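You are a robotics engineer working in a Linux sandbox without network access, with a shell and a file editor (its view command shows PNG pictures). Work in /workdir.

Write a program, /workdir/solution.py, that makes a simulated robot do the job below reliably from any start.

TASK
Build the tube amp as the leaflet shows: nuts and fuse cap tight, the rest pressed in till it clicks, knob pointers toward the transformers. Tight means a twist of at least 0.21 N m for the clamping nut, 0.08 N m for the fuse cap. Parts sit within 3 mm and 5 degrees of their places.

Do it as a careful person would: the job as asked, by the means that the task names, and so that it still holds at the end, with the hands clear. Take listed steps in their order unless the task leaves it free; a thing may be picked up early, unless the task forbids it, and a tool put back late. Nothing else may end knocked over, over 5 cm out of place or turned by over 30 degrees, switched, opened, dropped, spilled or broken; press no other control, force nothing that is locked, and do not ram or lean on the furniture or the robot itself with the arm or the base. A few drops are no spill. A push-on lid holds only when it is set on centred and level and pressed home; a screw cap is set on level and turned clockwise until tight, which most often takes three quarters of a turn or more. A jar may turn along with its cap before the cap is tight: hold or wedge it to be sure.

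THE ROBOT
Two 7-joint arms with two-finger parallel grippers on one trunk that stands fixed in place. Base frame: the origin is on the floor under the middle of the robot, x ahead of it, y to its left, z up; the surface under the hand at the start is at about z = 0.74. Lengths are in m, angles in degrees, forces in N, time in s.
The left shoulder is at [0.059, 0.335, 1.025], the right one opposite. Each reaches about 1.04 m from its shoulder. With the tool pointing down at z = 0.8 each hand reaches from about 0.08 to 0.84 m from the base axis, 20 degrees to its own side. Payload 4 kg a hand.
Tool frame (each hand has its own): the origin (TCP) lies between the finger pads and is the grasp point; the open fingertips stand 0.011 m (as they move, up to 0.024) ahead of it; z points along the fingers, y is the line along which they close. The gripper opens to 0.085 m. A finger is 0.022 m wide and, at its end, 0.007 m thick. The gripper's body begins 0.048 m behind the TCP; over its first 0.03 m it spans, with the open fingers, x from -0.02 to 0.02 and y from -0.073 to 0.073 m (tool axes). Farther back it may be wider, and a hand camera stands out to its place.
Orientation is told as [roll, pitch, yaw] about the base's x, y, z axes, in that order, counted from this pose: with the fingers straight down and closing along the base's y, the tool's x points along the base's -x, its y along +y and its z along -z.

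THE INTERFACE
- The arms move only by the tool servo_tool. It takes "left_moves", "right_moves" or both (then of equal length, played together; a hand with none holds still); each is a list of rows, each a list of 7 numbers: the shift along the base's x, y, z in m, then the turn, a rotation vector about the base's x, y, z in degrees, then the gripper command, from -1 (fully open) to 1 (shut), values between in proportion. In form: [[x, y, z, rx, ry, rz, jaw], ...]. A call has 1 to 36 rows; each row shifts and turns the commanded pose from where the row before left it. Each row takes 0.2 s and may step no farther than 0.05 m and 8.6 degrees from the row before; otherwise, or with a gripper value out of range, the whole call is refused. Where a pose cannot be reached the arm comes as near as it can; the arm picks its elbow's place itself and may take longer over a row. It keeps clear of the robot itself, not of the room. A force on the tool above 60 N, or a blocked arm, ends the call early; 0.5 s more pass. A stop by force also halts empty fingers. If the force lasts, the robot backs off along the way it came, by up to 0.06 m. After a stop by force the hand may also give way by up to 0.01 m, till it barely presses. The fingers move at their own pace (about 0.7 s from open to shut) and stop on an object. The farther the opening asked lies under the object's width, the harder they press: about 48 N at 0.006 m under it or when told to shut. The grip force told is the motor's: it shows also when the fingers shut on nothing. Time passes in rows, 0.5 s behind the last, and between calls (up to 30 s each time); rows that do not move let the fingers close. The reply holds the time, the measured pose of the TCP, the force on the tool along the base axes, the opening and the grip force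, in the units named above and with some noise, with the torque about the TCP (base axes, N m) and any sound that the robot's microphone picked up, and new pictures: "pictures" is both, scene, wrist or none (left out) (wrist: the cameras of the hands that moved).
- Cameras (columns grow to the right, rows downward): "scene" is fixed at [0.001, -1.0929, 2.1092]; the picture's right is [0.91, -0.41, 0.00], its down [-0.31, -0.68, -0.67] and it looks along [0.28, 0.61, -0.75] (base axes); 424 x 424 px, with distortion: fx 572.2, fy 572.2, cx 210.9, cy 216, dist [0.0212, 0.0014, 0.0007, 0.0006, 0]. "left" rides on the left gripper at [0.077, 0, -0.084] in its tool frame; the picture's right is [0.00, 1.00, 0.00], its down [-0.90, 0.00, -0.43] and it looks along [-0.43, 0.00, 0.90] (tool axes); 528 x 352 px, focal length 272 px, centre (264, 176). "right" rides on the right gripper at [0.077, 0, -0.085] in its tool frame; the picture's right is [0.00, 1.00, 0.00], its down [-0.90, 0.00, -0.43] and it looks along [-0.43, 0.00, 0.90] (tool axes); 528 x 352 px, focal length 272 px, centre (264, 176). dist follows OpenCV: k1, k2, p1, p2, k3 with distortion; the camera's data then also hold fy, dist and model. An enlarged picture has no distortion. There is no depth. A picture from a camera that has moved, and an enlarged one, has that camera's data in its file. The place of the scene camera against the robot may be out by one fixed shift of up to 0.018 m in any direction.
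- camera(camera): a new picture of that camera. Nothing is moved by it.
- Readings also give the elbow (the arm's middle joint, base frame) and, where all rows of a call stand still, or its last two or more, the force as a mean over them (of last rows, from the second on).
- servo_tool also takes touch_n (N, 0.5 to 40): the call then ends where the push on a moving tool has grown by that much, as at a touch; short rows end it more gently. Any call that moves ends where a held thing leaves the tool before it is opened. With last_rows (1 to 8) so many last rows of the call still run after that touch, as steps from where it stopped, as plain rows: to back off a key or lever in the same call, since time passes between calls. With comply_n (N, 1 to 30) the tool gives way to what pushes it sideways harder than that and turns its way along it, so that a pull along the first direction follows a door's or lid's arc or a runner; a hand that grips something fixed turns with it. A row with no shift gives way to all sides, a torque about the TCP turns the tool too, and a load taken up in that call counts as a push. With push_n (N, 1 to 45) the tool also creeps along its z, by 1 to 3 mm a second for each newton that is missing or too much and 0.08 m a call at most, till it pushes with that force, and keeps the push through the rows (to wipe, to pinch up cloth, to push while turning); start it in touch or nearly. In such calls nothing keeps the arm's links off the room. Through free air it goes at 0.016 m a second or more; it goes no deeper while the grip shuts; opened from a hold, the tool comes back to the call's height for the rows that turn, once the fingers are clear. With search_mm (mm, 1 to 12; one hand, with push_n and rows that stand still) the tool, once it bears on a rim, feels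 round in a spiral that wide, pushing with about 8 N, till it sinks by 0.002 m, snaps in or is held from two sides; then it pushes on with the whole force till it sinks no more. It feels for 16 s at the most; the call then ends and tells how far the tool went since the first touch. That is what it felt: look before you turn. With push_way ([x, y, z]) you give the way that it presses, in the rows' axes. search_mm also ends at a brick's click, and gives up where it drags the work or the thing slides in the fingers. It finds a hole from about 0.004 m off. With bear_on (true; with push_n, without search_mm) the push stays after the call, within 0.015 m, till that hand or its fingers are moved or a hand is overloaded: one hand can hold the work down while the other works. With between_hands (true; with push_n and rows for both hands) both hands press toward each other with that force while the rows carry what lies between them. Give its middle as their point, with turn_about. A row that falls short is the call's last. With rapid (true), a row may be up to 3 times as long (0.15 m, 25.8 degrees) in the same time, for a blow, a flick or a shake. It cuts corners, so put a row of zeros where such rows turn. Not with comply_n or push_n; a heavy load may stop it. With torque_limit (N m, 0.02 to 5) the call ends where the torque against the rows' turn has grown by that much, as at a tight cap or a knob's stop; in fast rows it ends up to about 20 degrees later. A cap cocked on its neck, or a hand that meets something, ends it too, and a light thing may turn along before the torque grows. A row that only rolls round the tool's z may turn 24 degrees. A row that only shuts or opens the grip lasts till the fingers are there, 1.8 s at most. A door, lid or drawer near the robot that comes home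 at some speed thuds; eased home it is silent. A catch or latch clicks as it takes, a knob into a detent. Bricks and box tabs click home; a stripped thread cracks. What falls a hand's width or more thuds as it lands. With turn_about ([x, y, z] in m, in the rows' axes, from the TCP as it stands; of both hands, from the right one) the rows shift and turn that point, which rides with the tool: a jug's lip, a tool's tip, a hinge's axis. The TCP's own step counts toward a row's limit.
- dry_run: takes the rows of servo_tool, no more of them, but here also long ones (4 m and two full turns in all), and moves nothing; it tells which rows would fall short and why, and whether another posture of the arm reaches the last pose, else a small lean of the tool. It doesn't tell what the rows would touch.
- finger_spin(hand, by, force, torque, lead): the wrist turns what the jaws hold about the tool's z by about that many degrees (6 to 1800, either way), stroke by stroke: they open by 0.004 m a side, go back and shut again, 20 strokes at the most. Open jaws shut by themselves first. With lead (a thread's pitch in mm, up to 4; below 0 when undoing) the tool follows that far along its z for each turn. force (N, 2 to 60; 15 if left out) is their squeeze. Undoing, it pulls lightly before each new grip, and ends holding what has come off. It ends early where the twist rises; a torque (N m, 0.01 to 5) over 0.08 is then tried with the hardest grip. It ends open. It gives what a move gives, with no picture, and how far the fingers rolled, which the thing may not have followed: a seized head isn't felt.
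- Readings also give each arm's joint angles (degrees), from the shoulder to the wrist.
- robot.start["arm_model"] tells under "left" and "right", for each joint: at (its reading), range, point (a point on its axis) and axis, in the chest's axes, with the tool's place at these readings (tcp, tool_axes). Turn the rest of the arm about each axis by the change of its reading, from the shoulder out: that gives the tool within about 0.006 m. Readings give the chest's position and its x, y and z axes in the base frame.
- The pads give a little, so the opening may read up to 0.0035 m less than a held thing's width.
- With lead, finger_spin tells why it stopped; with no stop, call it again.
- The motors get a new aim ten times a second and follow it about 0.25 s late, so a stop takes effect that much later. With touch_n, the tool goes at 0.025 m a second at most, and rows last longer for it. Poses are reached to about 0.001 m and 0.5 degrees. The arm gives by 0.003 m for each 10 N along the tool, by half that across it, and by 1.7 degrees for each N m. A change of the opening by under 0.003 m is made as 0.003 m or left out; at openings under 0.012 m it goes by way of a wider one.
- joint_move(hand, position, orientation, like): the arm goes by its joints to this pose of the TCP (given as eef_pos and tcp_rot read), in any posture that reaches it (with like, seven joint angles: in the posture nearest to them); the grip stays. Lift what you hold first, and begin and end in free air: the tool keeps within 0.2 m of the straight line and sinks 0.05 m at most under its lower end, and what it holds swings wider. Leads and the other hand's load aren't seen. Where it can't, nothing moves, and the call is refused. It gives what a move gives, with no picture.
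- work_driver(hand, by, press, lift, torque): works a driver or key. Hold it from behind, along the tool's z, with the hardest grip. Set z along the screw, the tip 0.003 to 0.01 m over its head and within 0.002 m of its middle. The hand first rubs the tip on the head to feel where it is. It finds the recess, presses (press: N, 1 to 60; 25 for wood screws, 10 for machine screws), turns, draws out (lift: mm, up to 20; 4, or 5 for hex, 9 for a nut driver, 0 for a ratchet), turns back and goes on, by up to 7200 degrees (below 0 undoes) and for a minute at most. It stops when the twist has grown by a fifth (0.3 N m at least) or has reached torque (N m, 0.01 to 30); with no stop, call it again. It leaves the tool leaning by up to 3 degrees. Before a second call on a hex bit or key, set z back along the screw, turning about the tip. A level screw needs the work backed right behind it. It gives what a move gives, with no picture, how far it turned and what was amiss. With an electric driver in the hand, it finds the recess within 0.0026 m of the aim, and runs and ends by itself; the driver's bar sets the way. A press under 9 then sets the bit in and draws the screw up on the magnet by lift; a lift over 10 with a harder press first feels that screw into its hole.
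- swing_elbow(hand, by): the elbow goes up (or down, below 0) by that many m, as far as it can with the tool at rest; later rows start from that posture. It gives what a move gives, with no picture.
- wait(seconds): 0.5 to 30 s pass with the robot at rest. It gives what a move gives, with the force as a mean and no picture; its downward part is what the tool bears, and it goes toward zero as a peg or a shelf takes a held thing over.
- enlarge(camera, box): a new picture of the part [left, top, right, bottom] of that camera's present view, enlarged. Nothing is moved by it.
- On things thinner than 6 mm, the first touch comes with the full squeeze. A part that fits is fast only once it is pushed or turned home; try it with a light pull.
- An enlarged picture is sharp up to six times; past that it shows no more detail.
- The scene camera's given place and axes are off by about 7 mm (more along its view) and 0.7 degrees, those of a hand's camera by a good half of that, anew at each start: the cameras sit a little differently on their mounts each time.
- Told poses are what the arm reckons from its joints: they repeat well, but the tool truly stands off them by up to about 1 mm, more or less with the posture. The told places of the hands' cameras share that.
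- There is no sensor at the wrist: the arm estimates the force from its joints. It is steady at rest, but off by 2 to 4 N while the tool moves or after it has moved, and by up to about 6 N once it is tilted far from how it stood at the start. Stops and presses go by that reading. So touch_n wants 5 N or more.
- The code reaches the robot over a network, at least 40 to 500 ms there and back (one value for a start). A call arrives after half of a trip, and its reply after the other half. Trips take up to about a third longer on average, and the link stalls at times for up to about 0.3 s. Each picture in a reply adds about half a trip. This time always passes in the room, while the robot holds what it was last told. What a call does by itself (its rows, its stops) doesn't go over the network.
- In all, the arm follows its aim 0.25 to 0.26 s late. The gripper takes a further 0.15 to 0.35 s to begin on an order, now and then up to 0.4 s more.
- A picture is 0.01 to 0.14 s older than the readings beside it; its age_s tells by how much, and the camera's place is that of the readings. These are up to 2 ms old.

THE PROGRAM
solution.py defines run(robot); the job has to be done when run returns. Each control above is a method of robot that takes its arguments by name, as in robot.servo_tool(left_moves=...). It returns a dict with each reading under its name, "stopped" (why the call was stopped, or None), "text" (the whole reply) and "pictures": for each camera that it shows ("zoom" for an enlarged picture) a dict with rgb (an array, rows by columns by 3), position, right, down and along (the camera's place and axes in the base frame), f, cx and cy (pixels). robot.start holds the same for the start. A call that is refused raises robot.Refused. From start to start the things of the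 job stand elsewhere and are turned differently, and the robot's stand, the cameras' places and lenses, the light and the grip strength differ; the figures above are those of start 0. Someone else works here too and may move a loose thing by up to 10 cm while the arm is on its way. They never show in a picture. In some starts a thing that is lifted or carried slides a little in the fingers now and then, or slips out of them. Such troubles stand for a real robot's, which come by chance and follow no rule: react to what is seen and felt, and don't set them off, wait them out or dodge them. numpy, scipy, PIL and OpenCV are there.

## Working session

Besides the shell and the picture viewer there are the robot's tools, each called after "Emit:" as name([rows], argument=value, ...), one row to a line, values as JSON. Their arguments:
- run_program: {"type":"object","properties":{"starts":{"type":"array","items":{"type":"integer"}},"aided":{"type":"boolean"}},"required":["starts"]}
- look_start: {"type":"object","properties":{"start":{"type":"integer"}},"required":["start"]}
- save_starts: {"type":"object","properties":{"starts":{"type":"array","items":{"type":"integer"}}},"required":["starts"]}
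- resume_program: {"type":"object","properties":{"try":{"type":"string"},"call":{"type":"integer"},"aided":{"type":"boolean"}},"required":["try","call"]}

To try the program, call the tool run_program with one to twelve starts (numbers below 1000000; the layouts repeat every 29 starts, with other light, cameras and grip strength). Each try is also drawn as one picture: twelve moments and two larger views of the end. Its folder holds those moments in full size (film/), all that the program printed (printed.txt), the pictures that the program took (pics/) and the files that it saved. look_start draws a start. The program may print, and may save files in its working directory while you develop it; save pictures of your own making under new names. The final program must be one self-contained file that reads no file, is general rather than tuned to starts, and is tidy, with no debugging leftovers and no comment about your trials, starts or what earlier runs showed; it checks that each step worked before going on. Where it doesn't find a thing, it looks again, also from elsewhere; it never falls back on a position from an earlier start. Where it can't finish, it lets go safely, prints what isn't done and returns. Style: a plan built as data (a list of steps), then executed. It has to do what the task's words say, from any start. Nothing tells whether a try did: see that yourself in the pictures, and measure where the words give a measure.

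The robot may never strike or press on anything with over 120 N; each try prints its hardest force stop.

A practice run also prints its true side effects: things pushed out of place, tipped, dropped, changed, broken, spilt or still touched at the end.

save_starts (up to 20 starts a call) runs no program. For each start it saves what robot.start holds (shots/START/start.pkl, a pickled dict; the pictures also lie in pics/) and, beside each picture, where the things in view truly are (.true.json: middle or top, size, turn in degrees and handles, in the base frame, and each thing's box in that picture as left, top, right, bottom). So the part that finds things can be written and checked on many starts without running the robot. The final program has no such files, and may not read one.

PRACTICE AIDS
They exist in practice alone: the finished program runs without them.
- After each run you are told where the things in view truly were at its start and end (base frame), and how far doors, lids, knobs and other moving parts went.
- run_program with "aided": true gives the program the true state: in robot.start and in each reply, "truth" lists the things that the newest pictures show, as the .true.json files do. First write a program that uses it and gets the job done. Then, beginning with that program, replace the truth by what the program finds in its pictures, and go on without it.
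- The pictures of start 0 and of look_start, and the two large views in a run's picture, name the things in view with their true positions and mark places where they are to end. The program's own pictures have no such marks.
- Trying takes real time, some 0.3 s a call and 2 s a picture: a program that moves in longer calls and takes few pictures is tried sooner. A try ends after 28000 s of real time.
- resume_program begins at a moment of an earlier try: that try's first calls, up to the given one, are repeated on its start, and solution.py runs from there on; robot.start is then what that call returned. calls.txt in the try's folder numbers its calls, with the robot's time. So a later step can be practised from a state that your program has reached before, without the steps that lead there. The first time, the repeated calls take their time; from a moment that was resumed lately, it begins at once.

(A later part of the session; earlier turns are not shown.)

```bash
cd /workdir; grep -E "^The |REFUSED|passed its limit|DRAG|^END" runs/021_*/log.txt | cut -c10-260
```

```text
start31/log.txt:The clamping nut: the fingers did not close on it.
start31/log.txt:The bridging link: it does not stand rightly in its place.
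start31/log.txt:The bridging link: it slipped out of the fingers.
start31/log.txt:The bridging link: it slipped out of the fingers.
start31/log.txt:The bridging link: it slipped out of the fingers.
start31/log.txt:The bridging link: its socket is not where it was.
start31/log.txt:The bridging link: it slipped out of the fingers.
start31/log.txt:The bridging link: it slipped out of the fingers.
start31/log.txt:The bridging link: it slipped out of the fingers.
start31/log.txt:The bridging link: its socket is not where it was.
start31/log.txt:END call 1119 t 2386 cpu 498 real 4997 snaps 4 1
start38/log.txt:The ring transformer: the fingers met something on their way.
start38/log.txt:END call 992 t 2207 cpu 135 real 4505 snaps 13 0
start4/log.txt:DRAG bridging link [16.  0.  0.] [16.44  0.32  1.08] 175.83700002541832
start4/log.txt:DRAG pointer knob [16.  0.  0.] [15.75 -0.07  0.27] 0.3745525081153355
start4/log.txt:DRAG lamp jewel [16.  0.  0.] [16.51  0.01  0.24] 0.29433274644897006
start4/log.txt:END call 251 t 398 cpu 30 real 681 snaps 0 0
start40/log.txt:The bridging link: it does not stand rightly in its place.
start40/log.txt:The bridging link: the fingers met something on their way.
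start40/log.txt:END call 1113 t 2430 cpu 156 real 4667 snaps 14 1
start42/log.txt:#27 joint_move REFUSED it found no way there; nothing moved {'hand': 'right', 'position': array([ 0.49, -0.11,  0.96]), 'orientation': array([  0., -20., -10.]), 'like': array([ 17.92,  21.09, -24.87, 102.3 ,  32.2 ,  49.65, 110.37])}
start42/log.txt:#462 joint_move REFUSED it found no way there; nothing moved {'hand': 'left', 'position': array([0.47, 0.33, 1.57]), 'orientation': array([-73.39,  25.15,  97.23]), 'like': array([  0. , -15. ,   0. ,  60. ,   0. ,  60. ,  63.9])}
start42/log.txt:#646 t1682 servo r n27 [ -1.7  -2.9 -85.6] j1.00  -> [411.3 -23.1 821.4] w27.7 F [ 4. -2.  0.]  ['stopped in row 16 (right hand): the force on the tool passed its limit at 94 N (the readings are from after the stop); the commanded pose
start42/log.txt:The pointer knob: stopped in row 16 (right hand): the force on the tool passed its limit at 94 N (the readings are from after the stop); the commanded pose is now the measured one.
start42/log.txt:The pointer knob: it does not stand rightly in its place.
start42/log.txt:END call 1071 t 2546 cpu 126 real 5021 snaps 13 0
start44/log.txt:END call 1061 t 2264 cpu 139 real 4510 snaps 13 0
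start46/log.txt:The tube shield: the fingers did not close on it.
start46/log.txt:END call 1067 t 2664 cpu 154 real 5364 snaps 13 0
start48/log.txt:The can capacitor: the can capacitor is no longer where it was.
start48/log.txt:#831 joint_move REFUSED it found no way there; nothing moved {'hand': 'right', 'position': array([ 0.49, -0.09,  0.98]), 'orientation': array([ -32.21,   49.78, -120.17]), 'like': array([-12.42,  36.11, -16.52,  98.37, -51.57,  67.84, 
start48/log.txt:END call 1015 t 2072 cpu 111 real 4446 snaps 13 0
start50/log.txt:END call 1023 t 2280 cpu 133 real 4589 snaps 13 0
start52/log.txt:The ring transformer: the fingers met something on their way.
start52/log.txt:#805 joint_move REFUSED it found no way there; nothing moved {'hand': 'right', 'position': array([ 0.44, -0.12,  0.99]), 'orientation': array([ -15.76,   43.07, -106.06]), 'like': array([-17.25,  24.32, -22.59, 107.77, -42.8 ,  60.28, 
start52/log.txt:END call 953 t 2008 cpu 124 real 4405 snaps 13 0
start97/log.txt:The pointer knob: it slipped out of the fingers.
start97/log.txt:END call 1066 t 2373 cpu 178 real 4787 snaps 13 0
```

View /workdir/runs/021_start31/film.png

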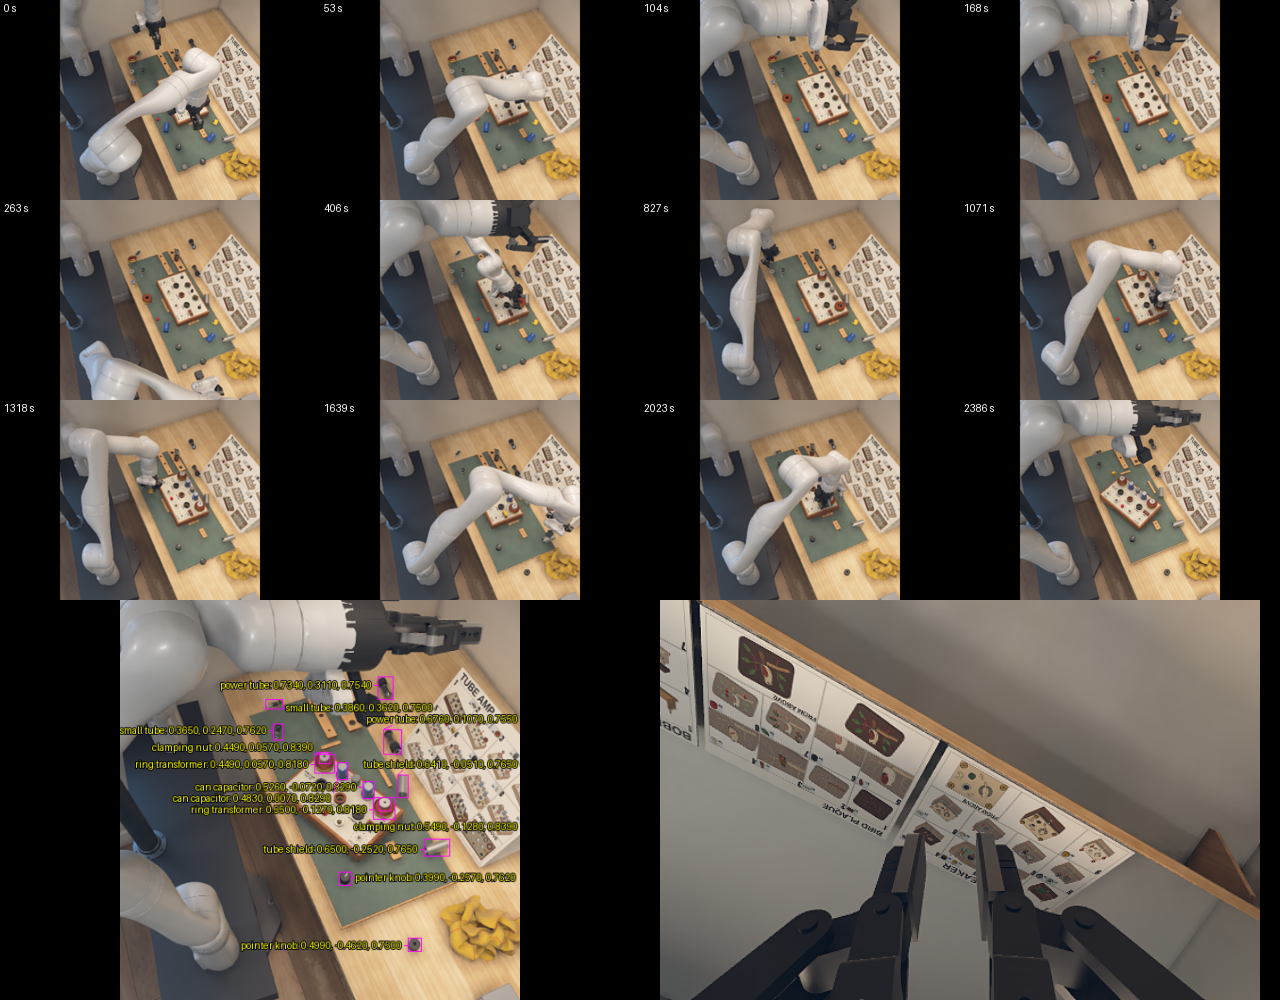

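```bash
cd /workdir && awk '/=== step 9/{f=1} f' runs/021_start31/log.txt | grep -v "joint\| wait " | head -75 | cut -c1-190
```

```text
=== step 9 bridging link call 542 t 1264 cpu 44 pic149 real 2846
  inspect pic150 bridging link [  99.7 -192.3  -40.5] tilt 90 az -51 sup 0.69 sure 10.0 n2
  move bridging link right lean 90 cost 22.8 stage open 42 goal [-145.   80.  -42.] up 0 cpu 67
#551 t1302 servo r n1 [0. 0. 0.] j0.01  -> [ 643.7 -236.9  860.1] w42.2 F [1. 2. 1.]  
#553 t1304 servo r n5 [ -0.2  -1.7 -40.3] j0.01  -> [ 643.4 -239.2  819.7] w42.2 F [0. 1. 1.]  
#554 t1306 servo r n6 [ -0.6  -0.  -40. ] j0.01 {'touch_n': 10} -> [ 642.6 -238.6  780.1] w42.2 F [1. 0. 2.]  
#555 t1308 servo r n1 [0. 0. 0.] j1.00  -> [ 642.6 -238.6  780.4] w30.1 F [1. 0. 2.]  
#557 t1310 servo r n3 [ 0.  0. 20.] j1.00  -> [ 643.1 -239.1  800. ] w30.1 F [0. 0. 2.]  
#558 t1312 servo r n3 [ 0.  0. 50.] j1.00  -> [ 642.9 -238.9  850.5] w30.1 F [ 1. -0. -1.]  
  load pic152 True [0.21, 0.29, 0.29, 0.57] 40 [-0. -0. -0.] [0. 0. 0.]
#563 t1321 servo r n6 [ -0.   0. -58.] j1.00  -> [370.4  12.  790.8] w30.1 F [1. 1. 1.]  
#564 t1323 servo r n6 [ -0.1  -0.1 -13. ] j1.00 {'touch_n': 7} -> [370.7  11.9 780.5] w30.1 F [-0. -1.  3.]  ['stopped in row 5 (right hand): the force on the tool changed by as much as was 
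#565 t1324 servo r n1 [0. 0. 0.] j0.09  -> [370.7  11.9 780.4] w38.7 F [-0. -0.  2.]  
#567 t1327 servo r n7 [ 0.2  0.1 60. ] j0.09  -> [371.   12.4 840.5] w38.7 F [ 0. -0. -0.]  
  inspect pic154 bridging link [-144.6   79.7  -40.9] tilt 92 az -125 sup 0.65 sure 7.1 n2
  move bridging link left lean 45 cost 13.9 seat open 42 goal [  -6. -116.   14.] up 1 cpu 73
#578 t1352 servo l n1 [0. 0. 0.] j0.01  -> [333.3 -50.7 834.1] w41.9 F [ 4.  0. -0.]  
#580 t1354 servo l n5 [ 15.2  24.6 -28.1] j0.01  -> [348.4 -25.8 805.5] w42.2 F [ 3. -0.  0.]  
#581 t1357 servo l n5 [ 14.6  25.3 -27.3] j0.01 {'touch_n': 10} -> [363.4  -1.5 777.8] w41.9 F [ 4.  0. -1.]  
#582 t1358 servo l n1 [0. 0. 0.] j1.00  -> [363.4  -1.5 777.8] w30.1 F [ 4.  0. -0.]  
#584 t1360 servo l n3 [ 0.  0. 20.] j1.00  -> [363.4  -1.1 798.4] w30.1 F [ 3. -0. -2.]  
#585 t1362 servo l n3 [ 0.  0. 50.] j1.00  -> [363.5  -0.8 848.3] w30.1 F [ 3. -0. -1.]  
#588 t1372 servo l n8 [  0.    0.  -41.2] j1.00  -> [ 508.3 -169.5  858.9] w30.1 F [ 2. -2.  0.]  
  load pic156 True [0.3, 0.41, 0.45, 0.57] 40 [ 0.  0. -0.] [ 0.  0. -0.]
  chassis 0.63 [ 0.15 -0.16  0.01]
#591 t1375 servo l n7 [  0.3  -0.1 -12.1] j1.00  -> [ 508.3 -170.1  847.3] w30.1 F [ 2. -2.  0.]  
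  home [ 508.1 -169.7  833.3]
#592 t1377 servo l n7 [ -0.2   0.4 -16.8] j1.00 {'touch_n': 7} -> [ 508.9 -169.3  845.1] w30.1 F [ 3. -1.  1.]  ['stopped in row 4 (left hand): the force on the tool changed by as much as wa
#593 t1378 servo l n5 [-2.4  1.8 -9.8] j1.00  -> [ 508.5 -169.4  844.9] w30.1 F [ 4. -1. 12.]  
#594 t1380 servo l n4 [ 2.4 -1.8  9.6] j1.00  -> [ 508.7 -169.6  845. ] w30.1 F [ 2. -1.  3.]  
#595 t1384 servo l n5 [0. 0. 0.] j1.00 {'push_n': 10, 'search_mm': 4, 'push_way': [0, 0, -1]} -> [ 506.6 -169.7  835.6] w30.1 F [ 4. -1.  2.]  ['the left tool went since the first touch: [-0
#596 t1385 servo l n2 [0. 0. 0.] j1.00  -> [ 507.  -169.9  835.6] w30.1 F [ 4. -1.  3.]  
#597 t1386 servo l n1 [0. 0. 0.] j0.09  -> [ 506.3 -169.8  834.9] w38.7 F [ 2. -1. -0.]  
#599 t1389 servo l n7 [-42.2  -3.6  42.5] j0.09  -> [ 465.  -172.7  878.1] w38.7 F [ 4. -1. -1.]  
  seen pic159 [0.3 0.1 2. ] tilt 0.0 spin -0.4 sup 0.57
#607 t1400 servo l n1 [0. 0. 0.] j0.44  -> [ 527.8 -168.3  872.4] w23.7 F [ 2. -0. -0.]  
#608 t1401 servo l n4 [  0.   0. -10.] j0.44  -> [ 527.7 -168.5  862.2] w23.7 F [ 3.  0. -1.]  
#609 t1403 servo l n8 [ -0.1   0.5 -20. ] j0.44 {'touch_n': 7} -> [ 528.  -167.3  842.1] w23.7 F [ 2. -0.  0.]  
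#610 t1404 servo l n1 [0. 0. 0.] j1.00  -> [ 528.  -167.4  842.5] w13.1 F [ 2. -0.  1.]  
#612 t1407 servo l n5 [ -2.1   2.1 -10.3] j1.00  -> [ 527.5 -167.4  842.2] w13.1 F [ 3.  0. 11.]  
#613 t1409 servo l n5 [ -2.    2.  -10.5] j1.00  -> [ 527.6 -167.3  842. ] w12.8 F [ 2. -0. 22.]  
#614 t1410 servo l n5 [ -2.    2.  -10.1] j1.00  -> [ 527.7 -167.3  841.1] w12.8 F [ 4. -1. 33.]  ['heard: snap']
#615 t1413 servo l n9 [ 6.1 -6.  29.7] j1.00  -> [ 527.7 -167.3  841.1] w12.8 F [ 3.  1. -1.]  
#616 t1414 servo l n1 [0. 0. 0.] j0.53  -> [ 527.7 -167.4  841.1] w19.5 F [ 3.  0. -1.]  
#618 t1416 servo l n4 [ 0.1 -0.5 31.2] j0.53  -> [ 527.8 -168.1  872.1] w19.5 F [ 3.  0. -1.]  
  seen pic161 [-1.5  0.   0.8] tilt 6.8 spin 0.1 sup 0.53
  seen pic162 [-1.4  0.1  0.7] tilt 6.6 spin 0.1 sup 0.55
  seen pic163 [-1.3  0.1  0.6] tilt 6.5 spin 0.1 sup 0.55
The bridging link: it does not stand rightly in its place.
  inspect pic167 bridging link [ -10.3 -113.4   23.1] tilt 5 az 162 sup 0.39 sure 3.1 n2
  move bridging link left lean 0 cost 2.4 seat open 42 goal [  -6. -116.   14.] up 1 cpu 91
#643 t1478 servo l n1 [0. 0. 0.] j0.01  -> [ 514.9 -163.8  926.5] w41.6 F [ 2.  1. -1.]  
#645 t1480 servo l n5 [  3.7  -3.3 -39.8] j0.01  -> [ 518.3 -167.1  886.7] w41.6 F [2. 0. 0.]  
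#646 t1482 servo l n6 [  3.    0.7 -39.9] j0.01 {'touch_n': 10} -> [ 521.2 -166.4  847. ] w41.6 F [ 3.  0. -1.]  
#647 t1484 servo l n1 [0. 0. 0.] j1.00  -> [ 521.5 -168.7  847.4] w30.1 F [ 4. -3. -0.]  
#649 t1486 servo l n3 [ 0.  0. 20.] j1.00  -> [ 520.  -167.9  849. ] w30.1 F [  7.  -7. -15.]  
#650 t1488 servo l n3 [ 0.  0. 50.] j1.00  -> [ 525.8 -171.2  950.4] w0.0 F [3. 1. 1.]  ['stopped in row 3 (left hand): the held thing left the tool; the commanded pose is now the measured o
The bridging link: it slipped out of the fingers.
  inspect pic172 bridging link [ -14.3 -117.5   19.1] tilt 86 az -0 sup 0.39 sure 5.0 n3
  move bridging link right lean 90 cost 28.8 stage open 42 goal [-145.   80.  -42.] up 0 cpu 128
#666 t1558 servo r n1 [0. 0. 0.] j0.01  -> [ 518.1 -162.1  919.7] w41.6 F [-0.  0.  1.]  
#668 t1560 servo r n4 [  3.3  -3.4 -39.5] j0.01  -> [ 521.8 -165.2  880.3] w41.6 F [-1.  1.  1.]  
#669 t1562 servo r n5 [  3.1  -2.6 -39.8] j0.01 {'touch_n': 10} -> [ 524.4 -168.1  840.3] w41.6 F [-0.  0.  2.]  
#670 t1564 servo r n1 [0. 0. 0.] j1.00  -> [ 524.4 -167.   840.6] w30.7 F [-1.  3.  2.]  
#672 t1567 servo r n3 [ 0.  0. 20.] j1.00  -> [ 522.7 -168.2  851.6] w30.4 F [  1.   4. -16.]  
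#673 t1568 servo r n3 [ 0.  0. 50.] j1.00  -> [ 522.6 -169.4  907.6] w31.7 F [ -1.   2. -18.]  
The bridging link: it slipped out of the fingers.
  inspect pic176 GONE bridging link
  survey 4 pics 8 missing {'ring transformer': -1, 'fuse cap': -1, 'can capacitor': -2, 'lamp jewel': -1, 'bridging link': 1}
  survey 32 pics 64 missing {'ring transformer': -2, 'fuse cap': -1, 'can capacitor': -2, 'lamp jewel': -1}
  inspect pic252 bridging link [ -40.1 -116.1   21.4] tilt 8 az -19 sup 0.50 sure 4.7 n3
  move bridging link right lean 0 cost 27.2 seat open 42 goal [  -6. -116.   14.] up 1 cpu 330
#876 t1893 servo r n1 [0. 0. 0.] j0.01  -> [ 507.8 -174.2  931.4] w41.9 F [ 0. -0.  1.]  
#878 t1895 servo r n5 [ -1.2   2.5 -42.2] j0.01  -> [ 506.  -171.9  888.8] w41.9 F [ 1. -0.  1.]  
#879 t1898 servo r n6 [ -7.4   0.7 -39.3] j0.01 {'touch_n': 10} -> [ 499.4 -171.7  850. ] w41.9 F [ 2. -0.  1.]  
```

```bash
cd /workdir && for r in runs/021_start{97,38,40,42,44,46,48,50,52}; do echo $r; awk '/=== step 9/{f=1} /=== step 10/{f=0} f' $r/log.txt | grep -E "seen|move|snap|pop|top|^The" | cut -c1-150; grep "audit brid" $r/log.txt; done
```

```text
runs/021_start97
  move bridging link right lean roll cost 23.8 stage open 0 goal [ -25. -174.  -41.] up 0 cpu 57
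#553 t1381 servo r n5 [  0.    0.4 -11. ] j1.00 {'touch_n': 7} -> [ 524.4 -231.   788. ] w0.0 F [-1.  0.  2.]  ['stopped in row 4 (right hand): the fo
  move bridging link right lean 40 cost 16.8 seat open 36 goal [  -6. -116.   14.] up 1 cpu 62
#580 t1442 servo r n7 [ -0.3   0.3 -16.8] j1.00 {'touch_n': 7} -> [ 510.4 -155.6  848.8] w30.0 F [-2.  2.  1.]  ['stopped in row 4 (right hand): the f
  seen pic161 [ 1.2 -0.1  2.2] tilt 3.3 spin 179.4 sup 0.62
#598 t1471 servo r n4 [-2.3 -1.  -7.3] j1.00  -> [ 528.1 -154.5  840.3] w12.8 F [ 1. -1. 22.]  ['heard: snap']
  seen pic163 [-0.5  0.3  1. ] tilt 6.3 spin -0.0 sup 0.57
  seen pic164 [-0.   0.2  0.9] tilt 4.5 spin -0.2 sup 0.57
  audit bridging link [-0.8 -0.5  0.1] tilt 0.0 spin -0.6 sup 0.59
runs/021_start38
  move bridging link right lean 90 cost 25.5 stage open 42 goal [-145.  -85.  -42.] up 0 cpu 86
  move bridging link left lean 52 cost 16.5 seat open 42 goal [  -6. -116.   14.] up 1 cpu 93
#579 t1440 servo l n7 [  0.1  -0.1 -16.8] j1.00 {'touch_n': 7} -> [ 443.9 -114.1  835.6] w30.0 F [ 2. -0.  3.]  ['stopped in row 6 (left hand): the fo
  seen pic163 [-0.4  0.2  3.1] tilt 5.3 spin -0.5 sup 0.71
#596 t1470 servo l n5 [-1.9  2.1 -8.8] j1.00  -> [ 467.3 -113.2  841.4] w12.9 F [ 3. -2. 31.]  ['heard: snap']
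  seen pic165 [ 0.8 -0.9  1.8] tilt 4.6 spin -0.3 sup 0.63
  seen pic166 [0.5 0.1 0.9] tilt 5.8 spin 0.0 sup 0.67
  seen pic167 [ 0.3 -0.   0.7] tilt 0.0 spin 0.1 sup 0.61
  audit bridging link [-0.4 -0.1  0.9] tilt 1.6 spin -0.3 sup 0.58
runs/021_start40
  move bridging link right lean 40 cost 16.0 seat open 42 goal [  -6. -116.   14.] up 1 cpu 50
#553 t1371 servo r n7 [  0.2  -0.2 -16.8] j1.00 {'touch_n': 7} -> [ 499.2 -189.6  845.6] w29.9 F [ 1. -1.  4.]  ['stopped in row 3 (right hand): the f
  seen pic156 [ 0.4 -0.2  2.5] tilt 3.7 spin 0.6 sup 0.63
#571 t1399 servo r n4 [-2.3 -0.7 -7.1] j1.00  -> [ 518.7 -191.9  841.3] w12.7 F [-0. -1. 22.]  ['heard: snap']
  seen pic158 [-0.8  0.1  1. ] tilt 7.9 spin 0.2 sup 0.58
  seen pic159 [-0.4  0.1  1.1] tilt 6.5 spin -0.2 sup 0.58
  seen pic160 [-0.4 -0.   0.8] tilt 5.6 spin -0.4 sup 0.57
The bridging link: it does not stand rightly in its place.
  move bridging link right lean 90 cost 24.4 stage open 42 goal [-145.   80.  -42.] up 0 cpu 80
#607 t1485 servo r n3 [ 0.  0. 50.] j1.00  -> [ 525.2 -193.7  914.8] w31.7 F [ 0. -0. -0.]  ['heard: pop']
#611 t1500 servo r n20 [  0.2  -0.1 -71. ] j1.00 {'touch_n': 7} -> [398.8  13.4 798.5] w31.7 F [-2. -1.  2.]  ['stopped in row 16 (right hand): the fo
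  move bridging link left lean 45 cost 17.6 seat open 36 goal [  -6. -116.   14.] up 1 cpu 86
#628 t1533 servo l n5 [ -7.3 -27.2 -28.4] j0.15 {'touch_n': 10} -> [401.2  50.2 780.7] w35.9 F [ 0.  1. -0.]  ['stopped in row 4 (left hand): the forc
The bridging link: the fingers met something on their way.
  move bridging link left lean 90 cost 19.9 stage open 42 goal [-145.   95.  -42.] up 0 cpu 102
  move bridging link left lean 45 cost 14.3 seat open 42 goal [  -6. -116.   14.] up 1 cpu 108
  seen pic180 [ 0.4 -0.2  2.2] tilt 0.0 spin -0.9 sup 0.56
#691 t1670 servo l n5 [ -2.    2.  -10.7] j1.00  -> [ 516.9 -191.3  840.8] w12.7 F [ 3. -0. 22.]  ['heard: snap']
  seen pic182 [ 0.5 -0.3  1.2] tilt 3.1 spin -0.1 sup 0.52
  audit bridging link [-0.6 -0.2  0.3] tilt 2.3 spin 0.1 sup 0.59
runs/021_start42
  move bridging link right lean 90 cost 22.3 stage open 42 goal [-145. -175.  -42.] up 0 cpu 61
  move bridging link right lean 35 cost 12.6 seat open 42 goal [  -6. -116.   14.] up 1 cpu 67
#551 t1495 servo r n7 [  0.2   0.2 -16.8] j1.00 {'touch_n': 7} -> [ 520.9 -230.9  837. ] w29.9 F [ 1. -2. -0.]  ['stopped in row 6 (right hand): the f
  seen pic156 [0.4 0.2 1.9] tilt 0.0 spin -0.5 sup 0.51
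#568 t1526 servo r n4 [-2.4 -0.5 -6.8] j1.00  -> [ 539.4 -232.5  841.7] w13.0 F [ 5. -2. 32.]  ['heard: snap']
  seen pic158 [-0.   1.   1.8] tilt 4.8 spin -0.1 sup 0.48
  seen pic159 [-0.3  0.7  1.5] tilt 0.0 spin -0.1 sup 0.50
  audit bridging link [ 0.  -0.3  1.8] tilt 3.1 spin 0.8 sup 0.59
runs/021_start44
  move bridging link right lean 110 cost 27.9 stage open 36 goal [ -70. -205.  -42.] up 0 cpu 78
#569 t1383 servo r n6 [  0.5  -0.3 -13. ] j1.00 {'touch_n': 7} -> [ 446.4 -218.6  781.9] w30.0 F [1. 1. 3.]  ['stopped in row 6 (right hand): the forc
  move bridging link right lean 45 cost 13.7 seat open 42 goal [  -6. -116.   14.] up 1 cpu 83
#595 t1432 servo r n7 [ -0.1   0.3 -16.8] j1.00 {'touch_n': 7} -> [ 494.5 -131.1  844.9] w30.0 F [-0.  2.  0.]  ['stopped in row 3 (right hand): the f
  seen pic164 [-0.   0.3  2.3] tilt 0.0 spin 0.8 sup 0.64
#614 t1463 servo r n4 [-2.4 -1.1 -7.3] j1.00  -> [ 514.5 -131.3  841.4] w12.9 F [ 1.  1. 36.]  ['heard: snap']
  seen pic166 [-0.4  1.4  2.5] tilt 5.5 spin -0.5 sup 0.59
  seen pic167 [-0.5  0.6  1.3] tilt 2.8 spin -0.8 sup 0.59
  audit bridging link [-1.   1.   0.6] tilt 3.7 spin 0.1 sup 0.54
runs/021_start46
  move tube shield right lean 90 cost 19.8 stage open 40 goal [ -85. -220.  -34.] up 0 cpu 85
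  move bridging link right lean 45 cost 12.7 seat open 42 goal [  -6. -116.   14.] up 1 cpu 90
#632 t1751 servo r n7 [  0.1   0.  -16.8] j1.00 {'touch_n': 7} -> [472.3 -37.6 835.2] w30.0 F [ 2. -2.  1.]  ['stopped in row 6 (right hand): the forc
  seen pic173 [ 0.2 -0.1  1.7] tilt 2.2 spin 0.6 sup 0.60
#649 t1785 servo r n4 [-2.  -1.5 -7.2] j1.00  -> [492.6 -36.4 841.3] w12.8 F [ 6.  0. 34.]  ['heard: snap']
  seen pic175 [-0.4  0.2  0.8] tilt 0.0 spin -0.5 sup 0.54
  audit bridging link [0.5 0.  0.7] tilt 2.4 spin -0.5 sup 0.63
runs/021_start48
  move bridging link right lean 90 cost 21.5 stage open 42 goal [-145. -175.  -42.] up 0 cpu 50
#522 t1237 servo r n6 [  0.3   0.5 -13. ] j1.00 {'touch_n': 7} -> [ 394.8 -175.8  781.1] w30.0 F [-3.  3.  0.]  ['stopped in row 6 (right hand): the f
  move bridging link right lean 40 cost 12.9 seat open 42 goal [  -6. -116.   14.] up 1 cpu 55
#547 t1289 servo r n7 [  0.3  -0.4 -16.8] j1.00 {'touch_n': 7} -> [ 512.6 -115.9  846. ] w30.0 F [1. 2. 2.]  ['stopped in row 4 (right hand): the forc
#550 t1294 servo r n5 [0. 0. 0.] j1.00 {'push_n': 10, 'search_mm': 4, 'push_way': [0, 0, -1]} -> [ 510.8 -116.2  836.7] w30.0 F [1. 4. 3.]  ['the righ
  seen pic159 [ 0.5 -0.4  2.2] tilt 3.1 spin 179.3 sup 0.60
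#568 t1320 servo r n5 [-2.4 -1.2 -7.7] j1.00  -> [ 532.2 -117.   841.3] w13.2 F [-0.  2. 22.]  ['heard: snap']
  seen pic161 [-0.3 -0.5  1.3] tilt 6.1 spin 0.1 sup 0.52
  seen pic162 [-0.3 -0.2  1. ] tilt 5.5 spin 0.1 sup 0.53
  seen pic163 [0.8 0.  0.5] tilt 0.0 spin -0.5 sup 0.49
  audit bridging link [-0.5  0.2  0.6] tilt 3.1 spin -0.3 sup 0.56
runs/021_start50
  move bridging link right lean 90 cost 23.0 stage open 42 goal [-145.  170.  -42.] up 0 cpu 85
  move bridging link left lean 40 cost 11.5 seat open 42 goal [  -6. -116.   14.] up 1 cpu 91
#602 t1529 servo l n7 [ -0.1  -0.3 -16.8] j1.00 {'touch_n': 7} -> [ 418.4 -173.1  845.3] w30.0 F [-3.  1. -1.]  ['stopped in row 4 (left hand): the fo
  seen pic164 [ 0.5 -0.   2.5] tilt 0.0 spin -0.8 sup 0.56
#620 t1558 servo l n5 [-1.7  2.3 -9.6] j1.00  -> [ 438.7 -174.4  841.3] w12.9 F [ 0.  0. 21.]  ['heard: snap']
  seen pic166 [-0.9 -0.2  1.2] tilt 5.5 spin 0.5 sup 0.57
  seen pic167 [ 1.3  0.6 -0.4] tilt 4.8 spin 0.4 sup 0.56
  seen pic168 [-0.8  0.1  0.4] tilt 3.9 spin 0.3 sup 0.55
  audit bridging link [-0.9 -0.3  0.1] tilt 3.2 spin 0.2 sup 0.58
runs/021_start52
  move bridging link right lean 40 cost 15.9 seat open 42 goal [  -6. -116.   14.] up 1 cpu 89
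#563 t1362 servo r n7 [  0.3  -0.4 -16.8] j1.00 {'touch_n': 7} -> [ 496.1 -156.5  836.5] w30.0 F [ 1. -1.  2.]  ['stopped in row 6 (right hand): the f
  seen pic159 [-0.5  0.1  2.5] tilt 2.2 spin -0.4 sup 0.67
#580 t1387 servo r n4 [-2.2 -1.  -6.7] j1.00  -> [ 477.  -154.7  841.1] w12.9 F [ 1. -0. 23.]  ['heard: snap']
  seen pic161 [-0.7 -0.4  1.1] tilt 4.5 spin 0.3 sup 0.56
  audit bridging link [-0.3 -0.3  0.8] tilt 2.6 spin -0.2 sup 0.51
```

```bash
cd /workdir/tools && export OMP_NUM_THREADS=1 OPENBLAS_NUM_THREADS=1; cat tilt.py tsum.py; time python3 tilt.py 021 9
```

```text
"""tilt.py batch [plan indices]: final offsets of mounted parts from all later pictures"""
from runs import *
ims=[]
for d in sorted(glob.glob(f'/workdir/runs/{sys.argv[1]}*')):
  run=d.split('/')[-1]
  for i in map(int,sys.argv[2].split(',')):
    P=pics(run,lambda d:len(d['mounted'])>i and d['by']!='check_load')
    if not P: continue
    part=P[0].mounted[i];V=[]
    for p in P:
        ar=Group([(o.kind.body,o.pose) for j,o in enumerate(p.mounted) if j!=i and not (i in(14,15) and j==i-2)]+[(p.cover,Pose())]+([(p.load.kind.body,p.tool@p.load.pose)] if p.load else []))
        pts=part.pose.outer(part.kind.skin[:,:3]);pts=pts[pts[:,2]>part.pose.p[2]]
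        if (p.shows(pts)&~ar.hides(pts,p.eye.p)).mean()>(.45 if i in(12,13) else .7): p.cover=ar;V.append(p)
    if len(V)<2: continue
    V=pick(V,part.pose.p,Group([(CHASSIS,P[0].frame)]),6,3)
    if len(V)<2: continue
    f=fit_solid(part.kind.look,part.pose,V,[1,1,1,5,5,3 if part.kind.symmetry else .01],2*MM,Group([(CHASSIS,P[0].frame)]),wobble=.4*MM);o=part.pose.inverse()@f.pose
    mv=[l for l in '\n'.join(lines(run)).split(f'=== step {i} ')[1].split('===')[0].split('\n') if l.startswith(('  move','  top'))]
    print(run[-2:],i,len(V),(o.p*1e3).round(1),turn_vector(o.R).round(1),f'sup {f.support:.2f} doubt',np.degrees(f.doubt[3:5]).round(1),re.findall(r'lean \w+ |top',' '.join(mv))[-2:])
    ims.append(np.vstack([draw(p,[(part.kind.look,part.pose)],crop=(part.pose.p+.005*Z,.024),size=200) for p in (V*3)[:3]]))
cv2.imwrite('/tmp/a.png',np.hstack(ims[:8]))
import sys,re,numpy as np
R={}
for l in sys.stdin:
    n=[float(x) for x in re.findall(r'-?\d+\.?\d*',l)];le=re.findall(r'lean (\d+)',l)[-1]
    R.setdefault(int(n[1]),[]).append(f'{np.hypot(n[6],n[7]):.1f}/{le}'+'T'*('top' in l)+f'({np.linalg.norm(n[3:6]):.1f}mm)'*int(np.linalg.norm(n[3:6])>1.7))
for k in sorted(R): print(k,*R[k])
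38 9 6 [0.2 0.2 0.8] [ 0.5 -0.6  0.3] sup 0.57 doubt [0.4 0.3] ['lean 90 ', 'lean 52 ']
40 9 6 [-1.  -0.2  0.7] [0.7 2.  0.2] sup 0.53 doubt [0.4 0.4] ['lean 90 ', 'lean 45 ']
42 9 6 [0.1 0.2 0.8] [0.1 1.1 0.2] sup 0.51 doubt [0.4 0.4] ['lean 90 ', 'lean 35 ']
44 9 6 [-0.4  0.6  1. ] [-0.4  1.1 -0.7] sup 0.55 doubt [0.4 0.3] ['lean 110 ', 'lean 45 ']
46 9 6 [0.2 0.1 1. ] [-0.2 -1.7 -0.5] sup 0.58 doubt [0.4 0.3] ['lean 90 ', 'lean 45 ']
48 9 6 [0.2 0.5 0.8] [ 1.5  0.8 -0.4] sup 0.54 doubt [0.5 0.5] ['lean 90 ', 'lean 40 ']
50 9 6 [-0.8  0.1  0.1] [-1.1  2.3  0.2] sup 0.58 doubt [0.4 0.3] ['lean 90 ', 'lean 40 ']
52 9 6 [-0.6 -0.   0.6] [ 1.   2.9 -0.5] sup 0.55 doubt [0.4 0.4] ['lean 40 ']
97 9 6 [0.6 0.2 0.8] [ 0.9  1.7 -0.2] sup 0.56 doubt [0.4 0.3] ['lean roll ', 'lean 40 ']
real	0m2.478s
user	0m2.266s
sys	0m0.154s
```

```bash
cd /workdir && awk '/=== step 10/{f=1} /=== step 12/{f=0} f' runs/021_start42/log.txt | grep -v " wait " | awk '/=== step 11/{f=1} f' | head -70 | cut -c1-210
```

```text
=== step 11 pointer knob call 626 t 1628 cpu 72 pic169 real 3438
#627 t1632 joint r   -> [ 358.1 -455.1  872.3] w0.0 F [ 5.  1. -1.] q [-47  33 -20 105  -2  64 150]  
#630 t1642 joint r   -> [ 342.  -369.6  884.6] w0.0 F [ 1. -2.  2.] q [-13  21 -25 122  27  55  29]  
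  inspect pic170 pointer knob [-205.6 -298.3  -47.4] tilt 89 az 178 sup 0.66 sure 8.7 n2
  move pointer knob right lean 90 cost 19.3 stage open 39 goal [-145.   95.  -35.] up 0 cpu 77
#633 t1656 joint r   -> [ 327.5 -399.3  847.3] w0.0 F [ 3. -0. -1.] q [-54  25 -50 131  33  37 152]  
#634 t1657 servo r n1 [0. 0. 0.] j0.08  -> [ 327.5 -399.5  846.6] w38.9 F [ 3. -1. -0.]  
#636 t1660 servo r n5 [ -0.9  -0.8 -40. ] j0.08  -> [ 326.2 -400.1  806.7] w38.9 F [ 2. -0.  0.]  
#637 t1663 servo r n6 [ -0.3   0.8 -40. ] j0.08 {'touch_n': 10} -> [ 326.1 -398.8  767.6] w38.9 F [-0. -1.  0.]  
#638 t1665 servo r n1 [0. 0. 0.] j1.00  -> [ 326.2 -398.8  767.7] w27.7 F [-0. -1.  0.]  
#640 t1667 servo r n3 [ 0.  0. 20.] j1.00  -> [ 326.7 -399.1  787.9] w27.7 F [ 4.  0. -2.]  
#641 t1669 servo r n3 [ 0.  0. 50.] j1.00  -> [ 326.2 -399.2  837. ] w27.7 F [ 1.  1. -4.]  
#642 t1672 joint r   -> [ 440.8 -198.8  925. ] w27.7 F [ 1. -1. -1.] q [-12  27 -43 104  22  57 119]  
#643 t1674 joint r   -> [416.3 -11.3 850. ] w27.7 F [ 2. -2. -0.] q [ 21  40 -32  95  26  52  86]  
  load pic172 True [0.46, 0.44, 0.21, 0.25] 40 [ 0. -0.  0.] [166.2   0.    0. ]
#646 t1682 servo r n27 [ -1.7  -2.9 -85.6] j1.00  -> [411.3 -23.1 821.4] w27.7 F [ 4. -2.  0.]  ['stopped in row 16 (right hand): the force on the tool passed its limit at 94 N (the readings are from after the 
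The pointer knob: stopped in row 16 (right hand): the force on the tool passed its limit at 94 N (the readings are from after the stop); the commanded pose is now the measured one.
#648 t1685 servo r n7 [-0.3  0.4 69.9] j1.00  -> [410.4 -21.6 891.7] w27.7 F [ 3. -1. -3.]  
#649 t1692 joint r   -> [ 473.7 -114.1  966. ] w27.7 F [ 2. -2. -0.] q [-56  67 -85 128  73   9  87]  
#650 t1696 joint r   -> [474.  -55.4 861.2] w27.7 F [ 2. -2.  1.] q [-32  59 -63 116  21  13 121]  
#651 t1698 joint r   -> [444.3 -33.7 900. ] w27.7 F [ 1. -1.  0.] q [-20  46 -60 106  13  34  98]  
#652 t1702 joint r   -> [417.5   3.1 850.7] w27.7 F [ 1. -2. -2.] q [ 25  40 -30  93  24  53  27]  
  load pic173 True [0.5, 0.48, 0.3, 0.25] 40 [ 0. -0. -0.] [-1.7 -0.   0. ]
#655 t1707 servo r n6 [  0.4  -0.  -58. ] j1.00  -> [417.6   3.8 792.3] w27.7 F [2. 1. 2.]  
#656 t1709 servo r n6 [  0.6  -0.1 -13. ] j1.00 {'touch_n': 7} -> [418.9   3.7 779.9] w27.7 F [2. 1. 2.]  
#657 t1711 servo r n1 [0. 0. 0.] j0.15  -> [419.1   3.6 778.9] w36.4 F [ 3.  1. -1.]  
#659 t1714 servo r n7 [ 1.8 -0.  60. ] j0.15  -> [421.1   3.8 839.8] w36.4 F [ 2.  0. -2.]  
#660 t1716 joint r   -> [418.2  -5.3 901.4] w36.4 F [ 2.  0. -1.] q [ 22  36 -33  91  22  60  29]  
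#663 t1720 joint r   -> [389.7  20.4 897.8] w36.4 F [ 2. -0. -2.] q [ 37  36 -33  95  42  63  62]  
  inspect pic175 pointer knob [-144.6  109.5  -34.9] tilt 90 az 95 sup 0.52 sure 4.1 n2
  move pointer knob right lean 60 cost 10.9 seat open 39 goal [ -54. -112.   12.] up 1 cpu 80
#666 t1735 joint r   -> [418.1  55.7 850.3] w36.4 F [ 3.  2. -2.] q [  66   60   24   55   -1   91 -138]  
#667 t1736 servo r n1 [0. 0. 0.] j0.08  -> [417.9  56.  850.4] w39.2 F [ 3.  1. -1.]  
#669 t1739 servo r n4 [  0.9 -20.2 -34.3] j0.08  -> [418.5  35.6 816.2] w39.2 F [ 3.  2. -0.]  
#670 t1742 servo r n6 [ -0.5 -20.1 -34.6] j0.08 {'touch_n': 10} -> [418.3  15.4 781.5] w39.2 F [ 2.  2. -1.]  
#671 t1743 servo r n1 [0. 0. 0.] j1.00  -> [418.4  15.5 781.7] w28.1 F [ 2.  2. -1.]  
#673 t1746 servo r n3 [ 0.  0. 20.] j1.00  -> [418.   15.1 801.4] w28.1 F [ 0.  0. -2.]  
#674 t1748 servo r n3 [ 0.  0. 50.] j1.00  -> [418.1  15.8 851.4] w28.1 F [ 2.  0. -3.]  
#675 t1760 joint r   -> [ 479.8 -215.6  891.6] w28.1 F [ 4. -2. -2.] q [ 53  40   0 124  78  62  19]  
#676 t1763 servo r n8 [  0.   -0.  -41.5] j1.00  -> [ 479.7 -215.6  850.2] w28.1 F [ 3. -0.  1.]  
  load pic177 True [0.68, 0.64, 0.63, 0.07] 40 [-0.  0.  0.] [ 0. -0.  0.]
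  chassis 0.50 [0.63 0.53 0.09]
#679 t1767 servo r n7 [  0.6   0.1 -12.4] j1.00  -> [ 480.4 -214.8  837.9] w28.1 F [ 2. -1. -1.]  
  home [ 480.4 -215.1  825.2]
#680 t1768 servo r n6 [  0.   -0.3 -15.5] j1.00 {'touch_n': 7} -> [ 480.1 -215.1  834. ] w27.7 F [ 2.  0. -2.]  ['stopped in row 3 (right hand): the force on the tool changed by as much as was asked']
#681 t1770 servo r n4 [-1.3  0.5 -6. ] j1.00  -> [ 479.2 -214.5  827.9] w27.7 F [ 2.  0. -1.]  
#682 t1771 servo r n2 [ 1.3 -0.5 -0.1] j1.00  -> [ 479.9 -214.7  828.1] w27.7 F [ 0.  1. -1.]  
#683 t1773 servo r n4 [-1.5  0.5 -6.3] j1.00  -> [ 479.3 -214.9  825.9] w27.7 F [ 3. -0.  8.]  
#684 t1774 servo r n3 [ 0.   0.  -2.2] j1.00  -> [ 479.5 -214.7  825.7] w27.7 F [ 2. -1. 12.]  
#685 t1776 servo r n3 [ 1.5 -0.5  6.3] j1.00  -> [ 479.8 -214.8  826.3] w27.7 F [-1.  1. -1.]  
#686 t1777 servo r n1 [0. 0. 0.] j0.14  -> [ 480.7 -215.4  826.3] w36.4 F [-2.  0. -2.]  
#688 t1781 servo r n7 [-39.8  33.1  30.3] j0.14  -> [ 439.9 -182.7  856.3] w36.4 F [ 4. -3. -3.]  
#691 t1786 joint r   -> [ 492.3 -192.2  944.3] w36.4 F [ 0.  0. -1.] q [ 18  32 -16  87  25  74  48]  
  seen pic180 [-0.3 -0.6  1.2] tilt 0.0 spin 3.9 sup 0.64
#694 t1792 joint r   -> [ 521.6 -208.1  944.3] w36.4 F [ 0.  1. -1.] q [ 11  42 -13  68  11  89   6]  
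  seen pic181 [-0.3 -0.5  1.3] tilt 0.0 spin 4.6 sup 0.66
#697 t1797 joint r   -> [ 520.8 -241.4  944.6] w36.4 F [ 2.  1. -1.] q [ -4  38 -14  75  -2  82 -38]  
  seen pic182 [-0.2 -0.6  1.2] tilt 0.0 spin 5.6 sup 0.67
The pointer knob: it does not stand rightly in its place.
#700 t1800 joint r   -> [ 520.9 -241.2  944.4] w36.4 F [ 2.  1. -1.] q [ -4  38 -14  75  -2  82 -38]  
#703 t1806 joint r   -> [ 521.  -208.6  943.8] w36.4 F [ 1.  0. -1.] q [ 10  42 -14  69  12  89   6]  
  inspect pic184 pointer knob [ -53.7 -112.5   12.7] tilt 0 az 173 sup 0.69 sure 3.8 n2
  move pointer knob right lean 0 cost 1.1 seat open 39 goal [ -54. -112.   12.] up 1 cpu 83
#706 t1812 joint r   -> [ 491.4 -225.5  910.5] w36.4 F [1. 1. 0.] q [  1  28 -18  99  10  55 -34]  
#707 t1814 servo r n1 [0. 0. 0.] j0.08  -> [ 491.8 -225.5  909.4] w39.6 F [2. 1. 0.]  
#709 t1816 servo r n5 [ -0.1   0.1 -40.1] j0.08  -> [ 491.8 -225.6  869.3] w39.6 F [ 2. -0.  0.]  
#710 t1819 servo r n5 [  0.   0. -40.] j0.08 {'touch_n': 10} -> [ 492.  -225.2  829.8] w39.6 F [2. 2. 1.]  
#711 t1821 servo r n1 [0. 0. 0.] j1.00  -> [ 492.  -225.2  829.9] w27.4 F [2. 2. 1.]  
#713 t1824 servo r n3 [ 0.  0. 20.] j1.00  -> [ 491.5 -225.2  850.1] w27.4 F [ 3. -0. -2.]  
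#714 t1825 servo r n3 [ 0.  0. 50.] j1.00  -> [ 492.3 -225.8  900.5] w27.4 F [ 3. -0. -1.]  
```

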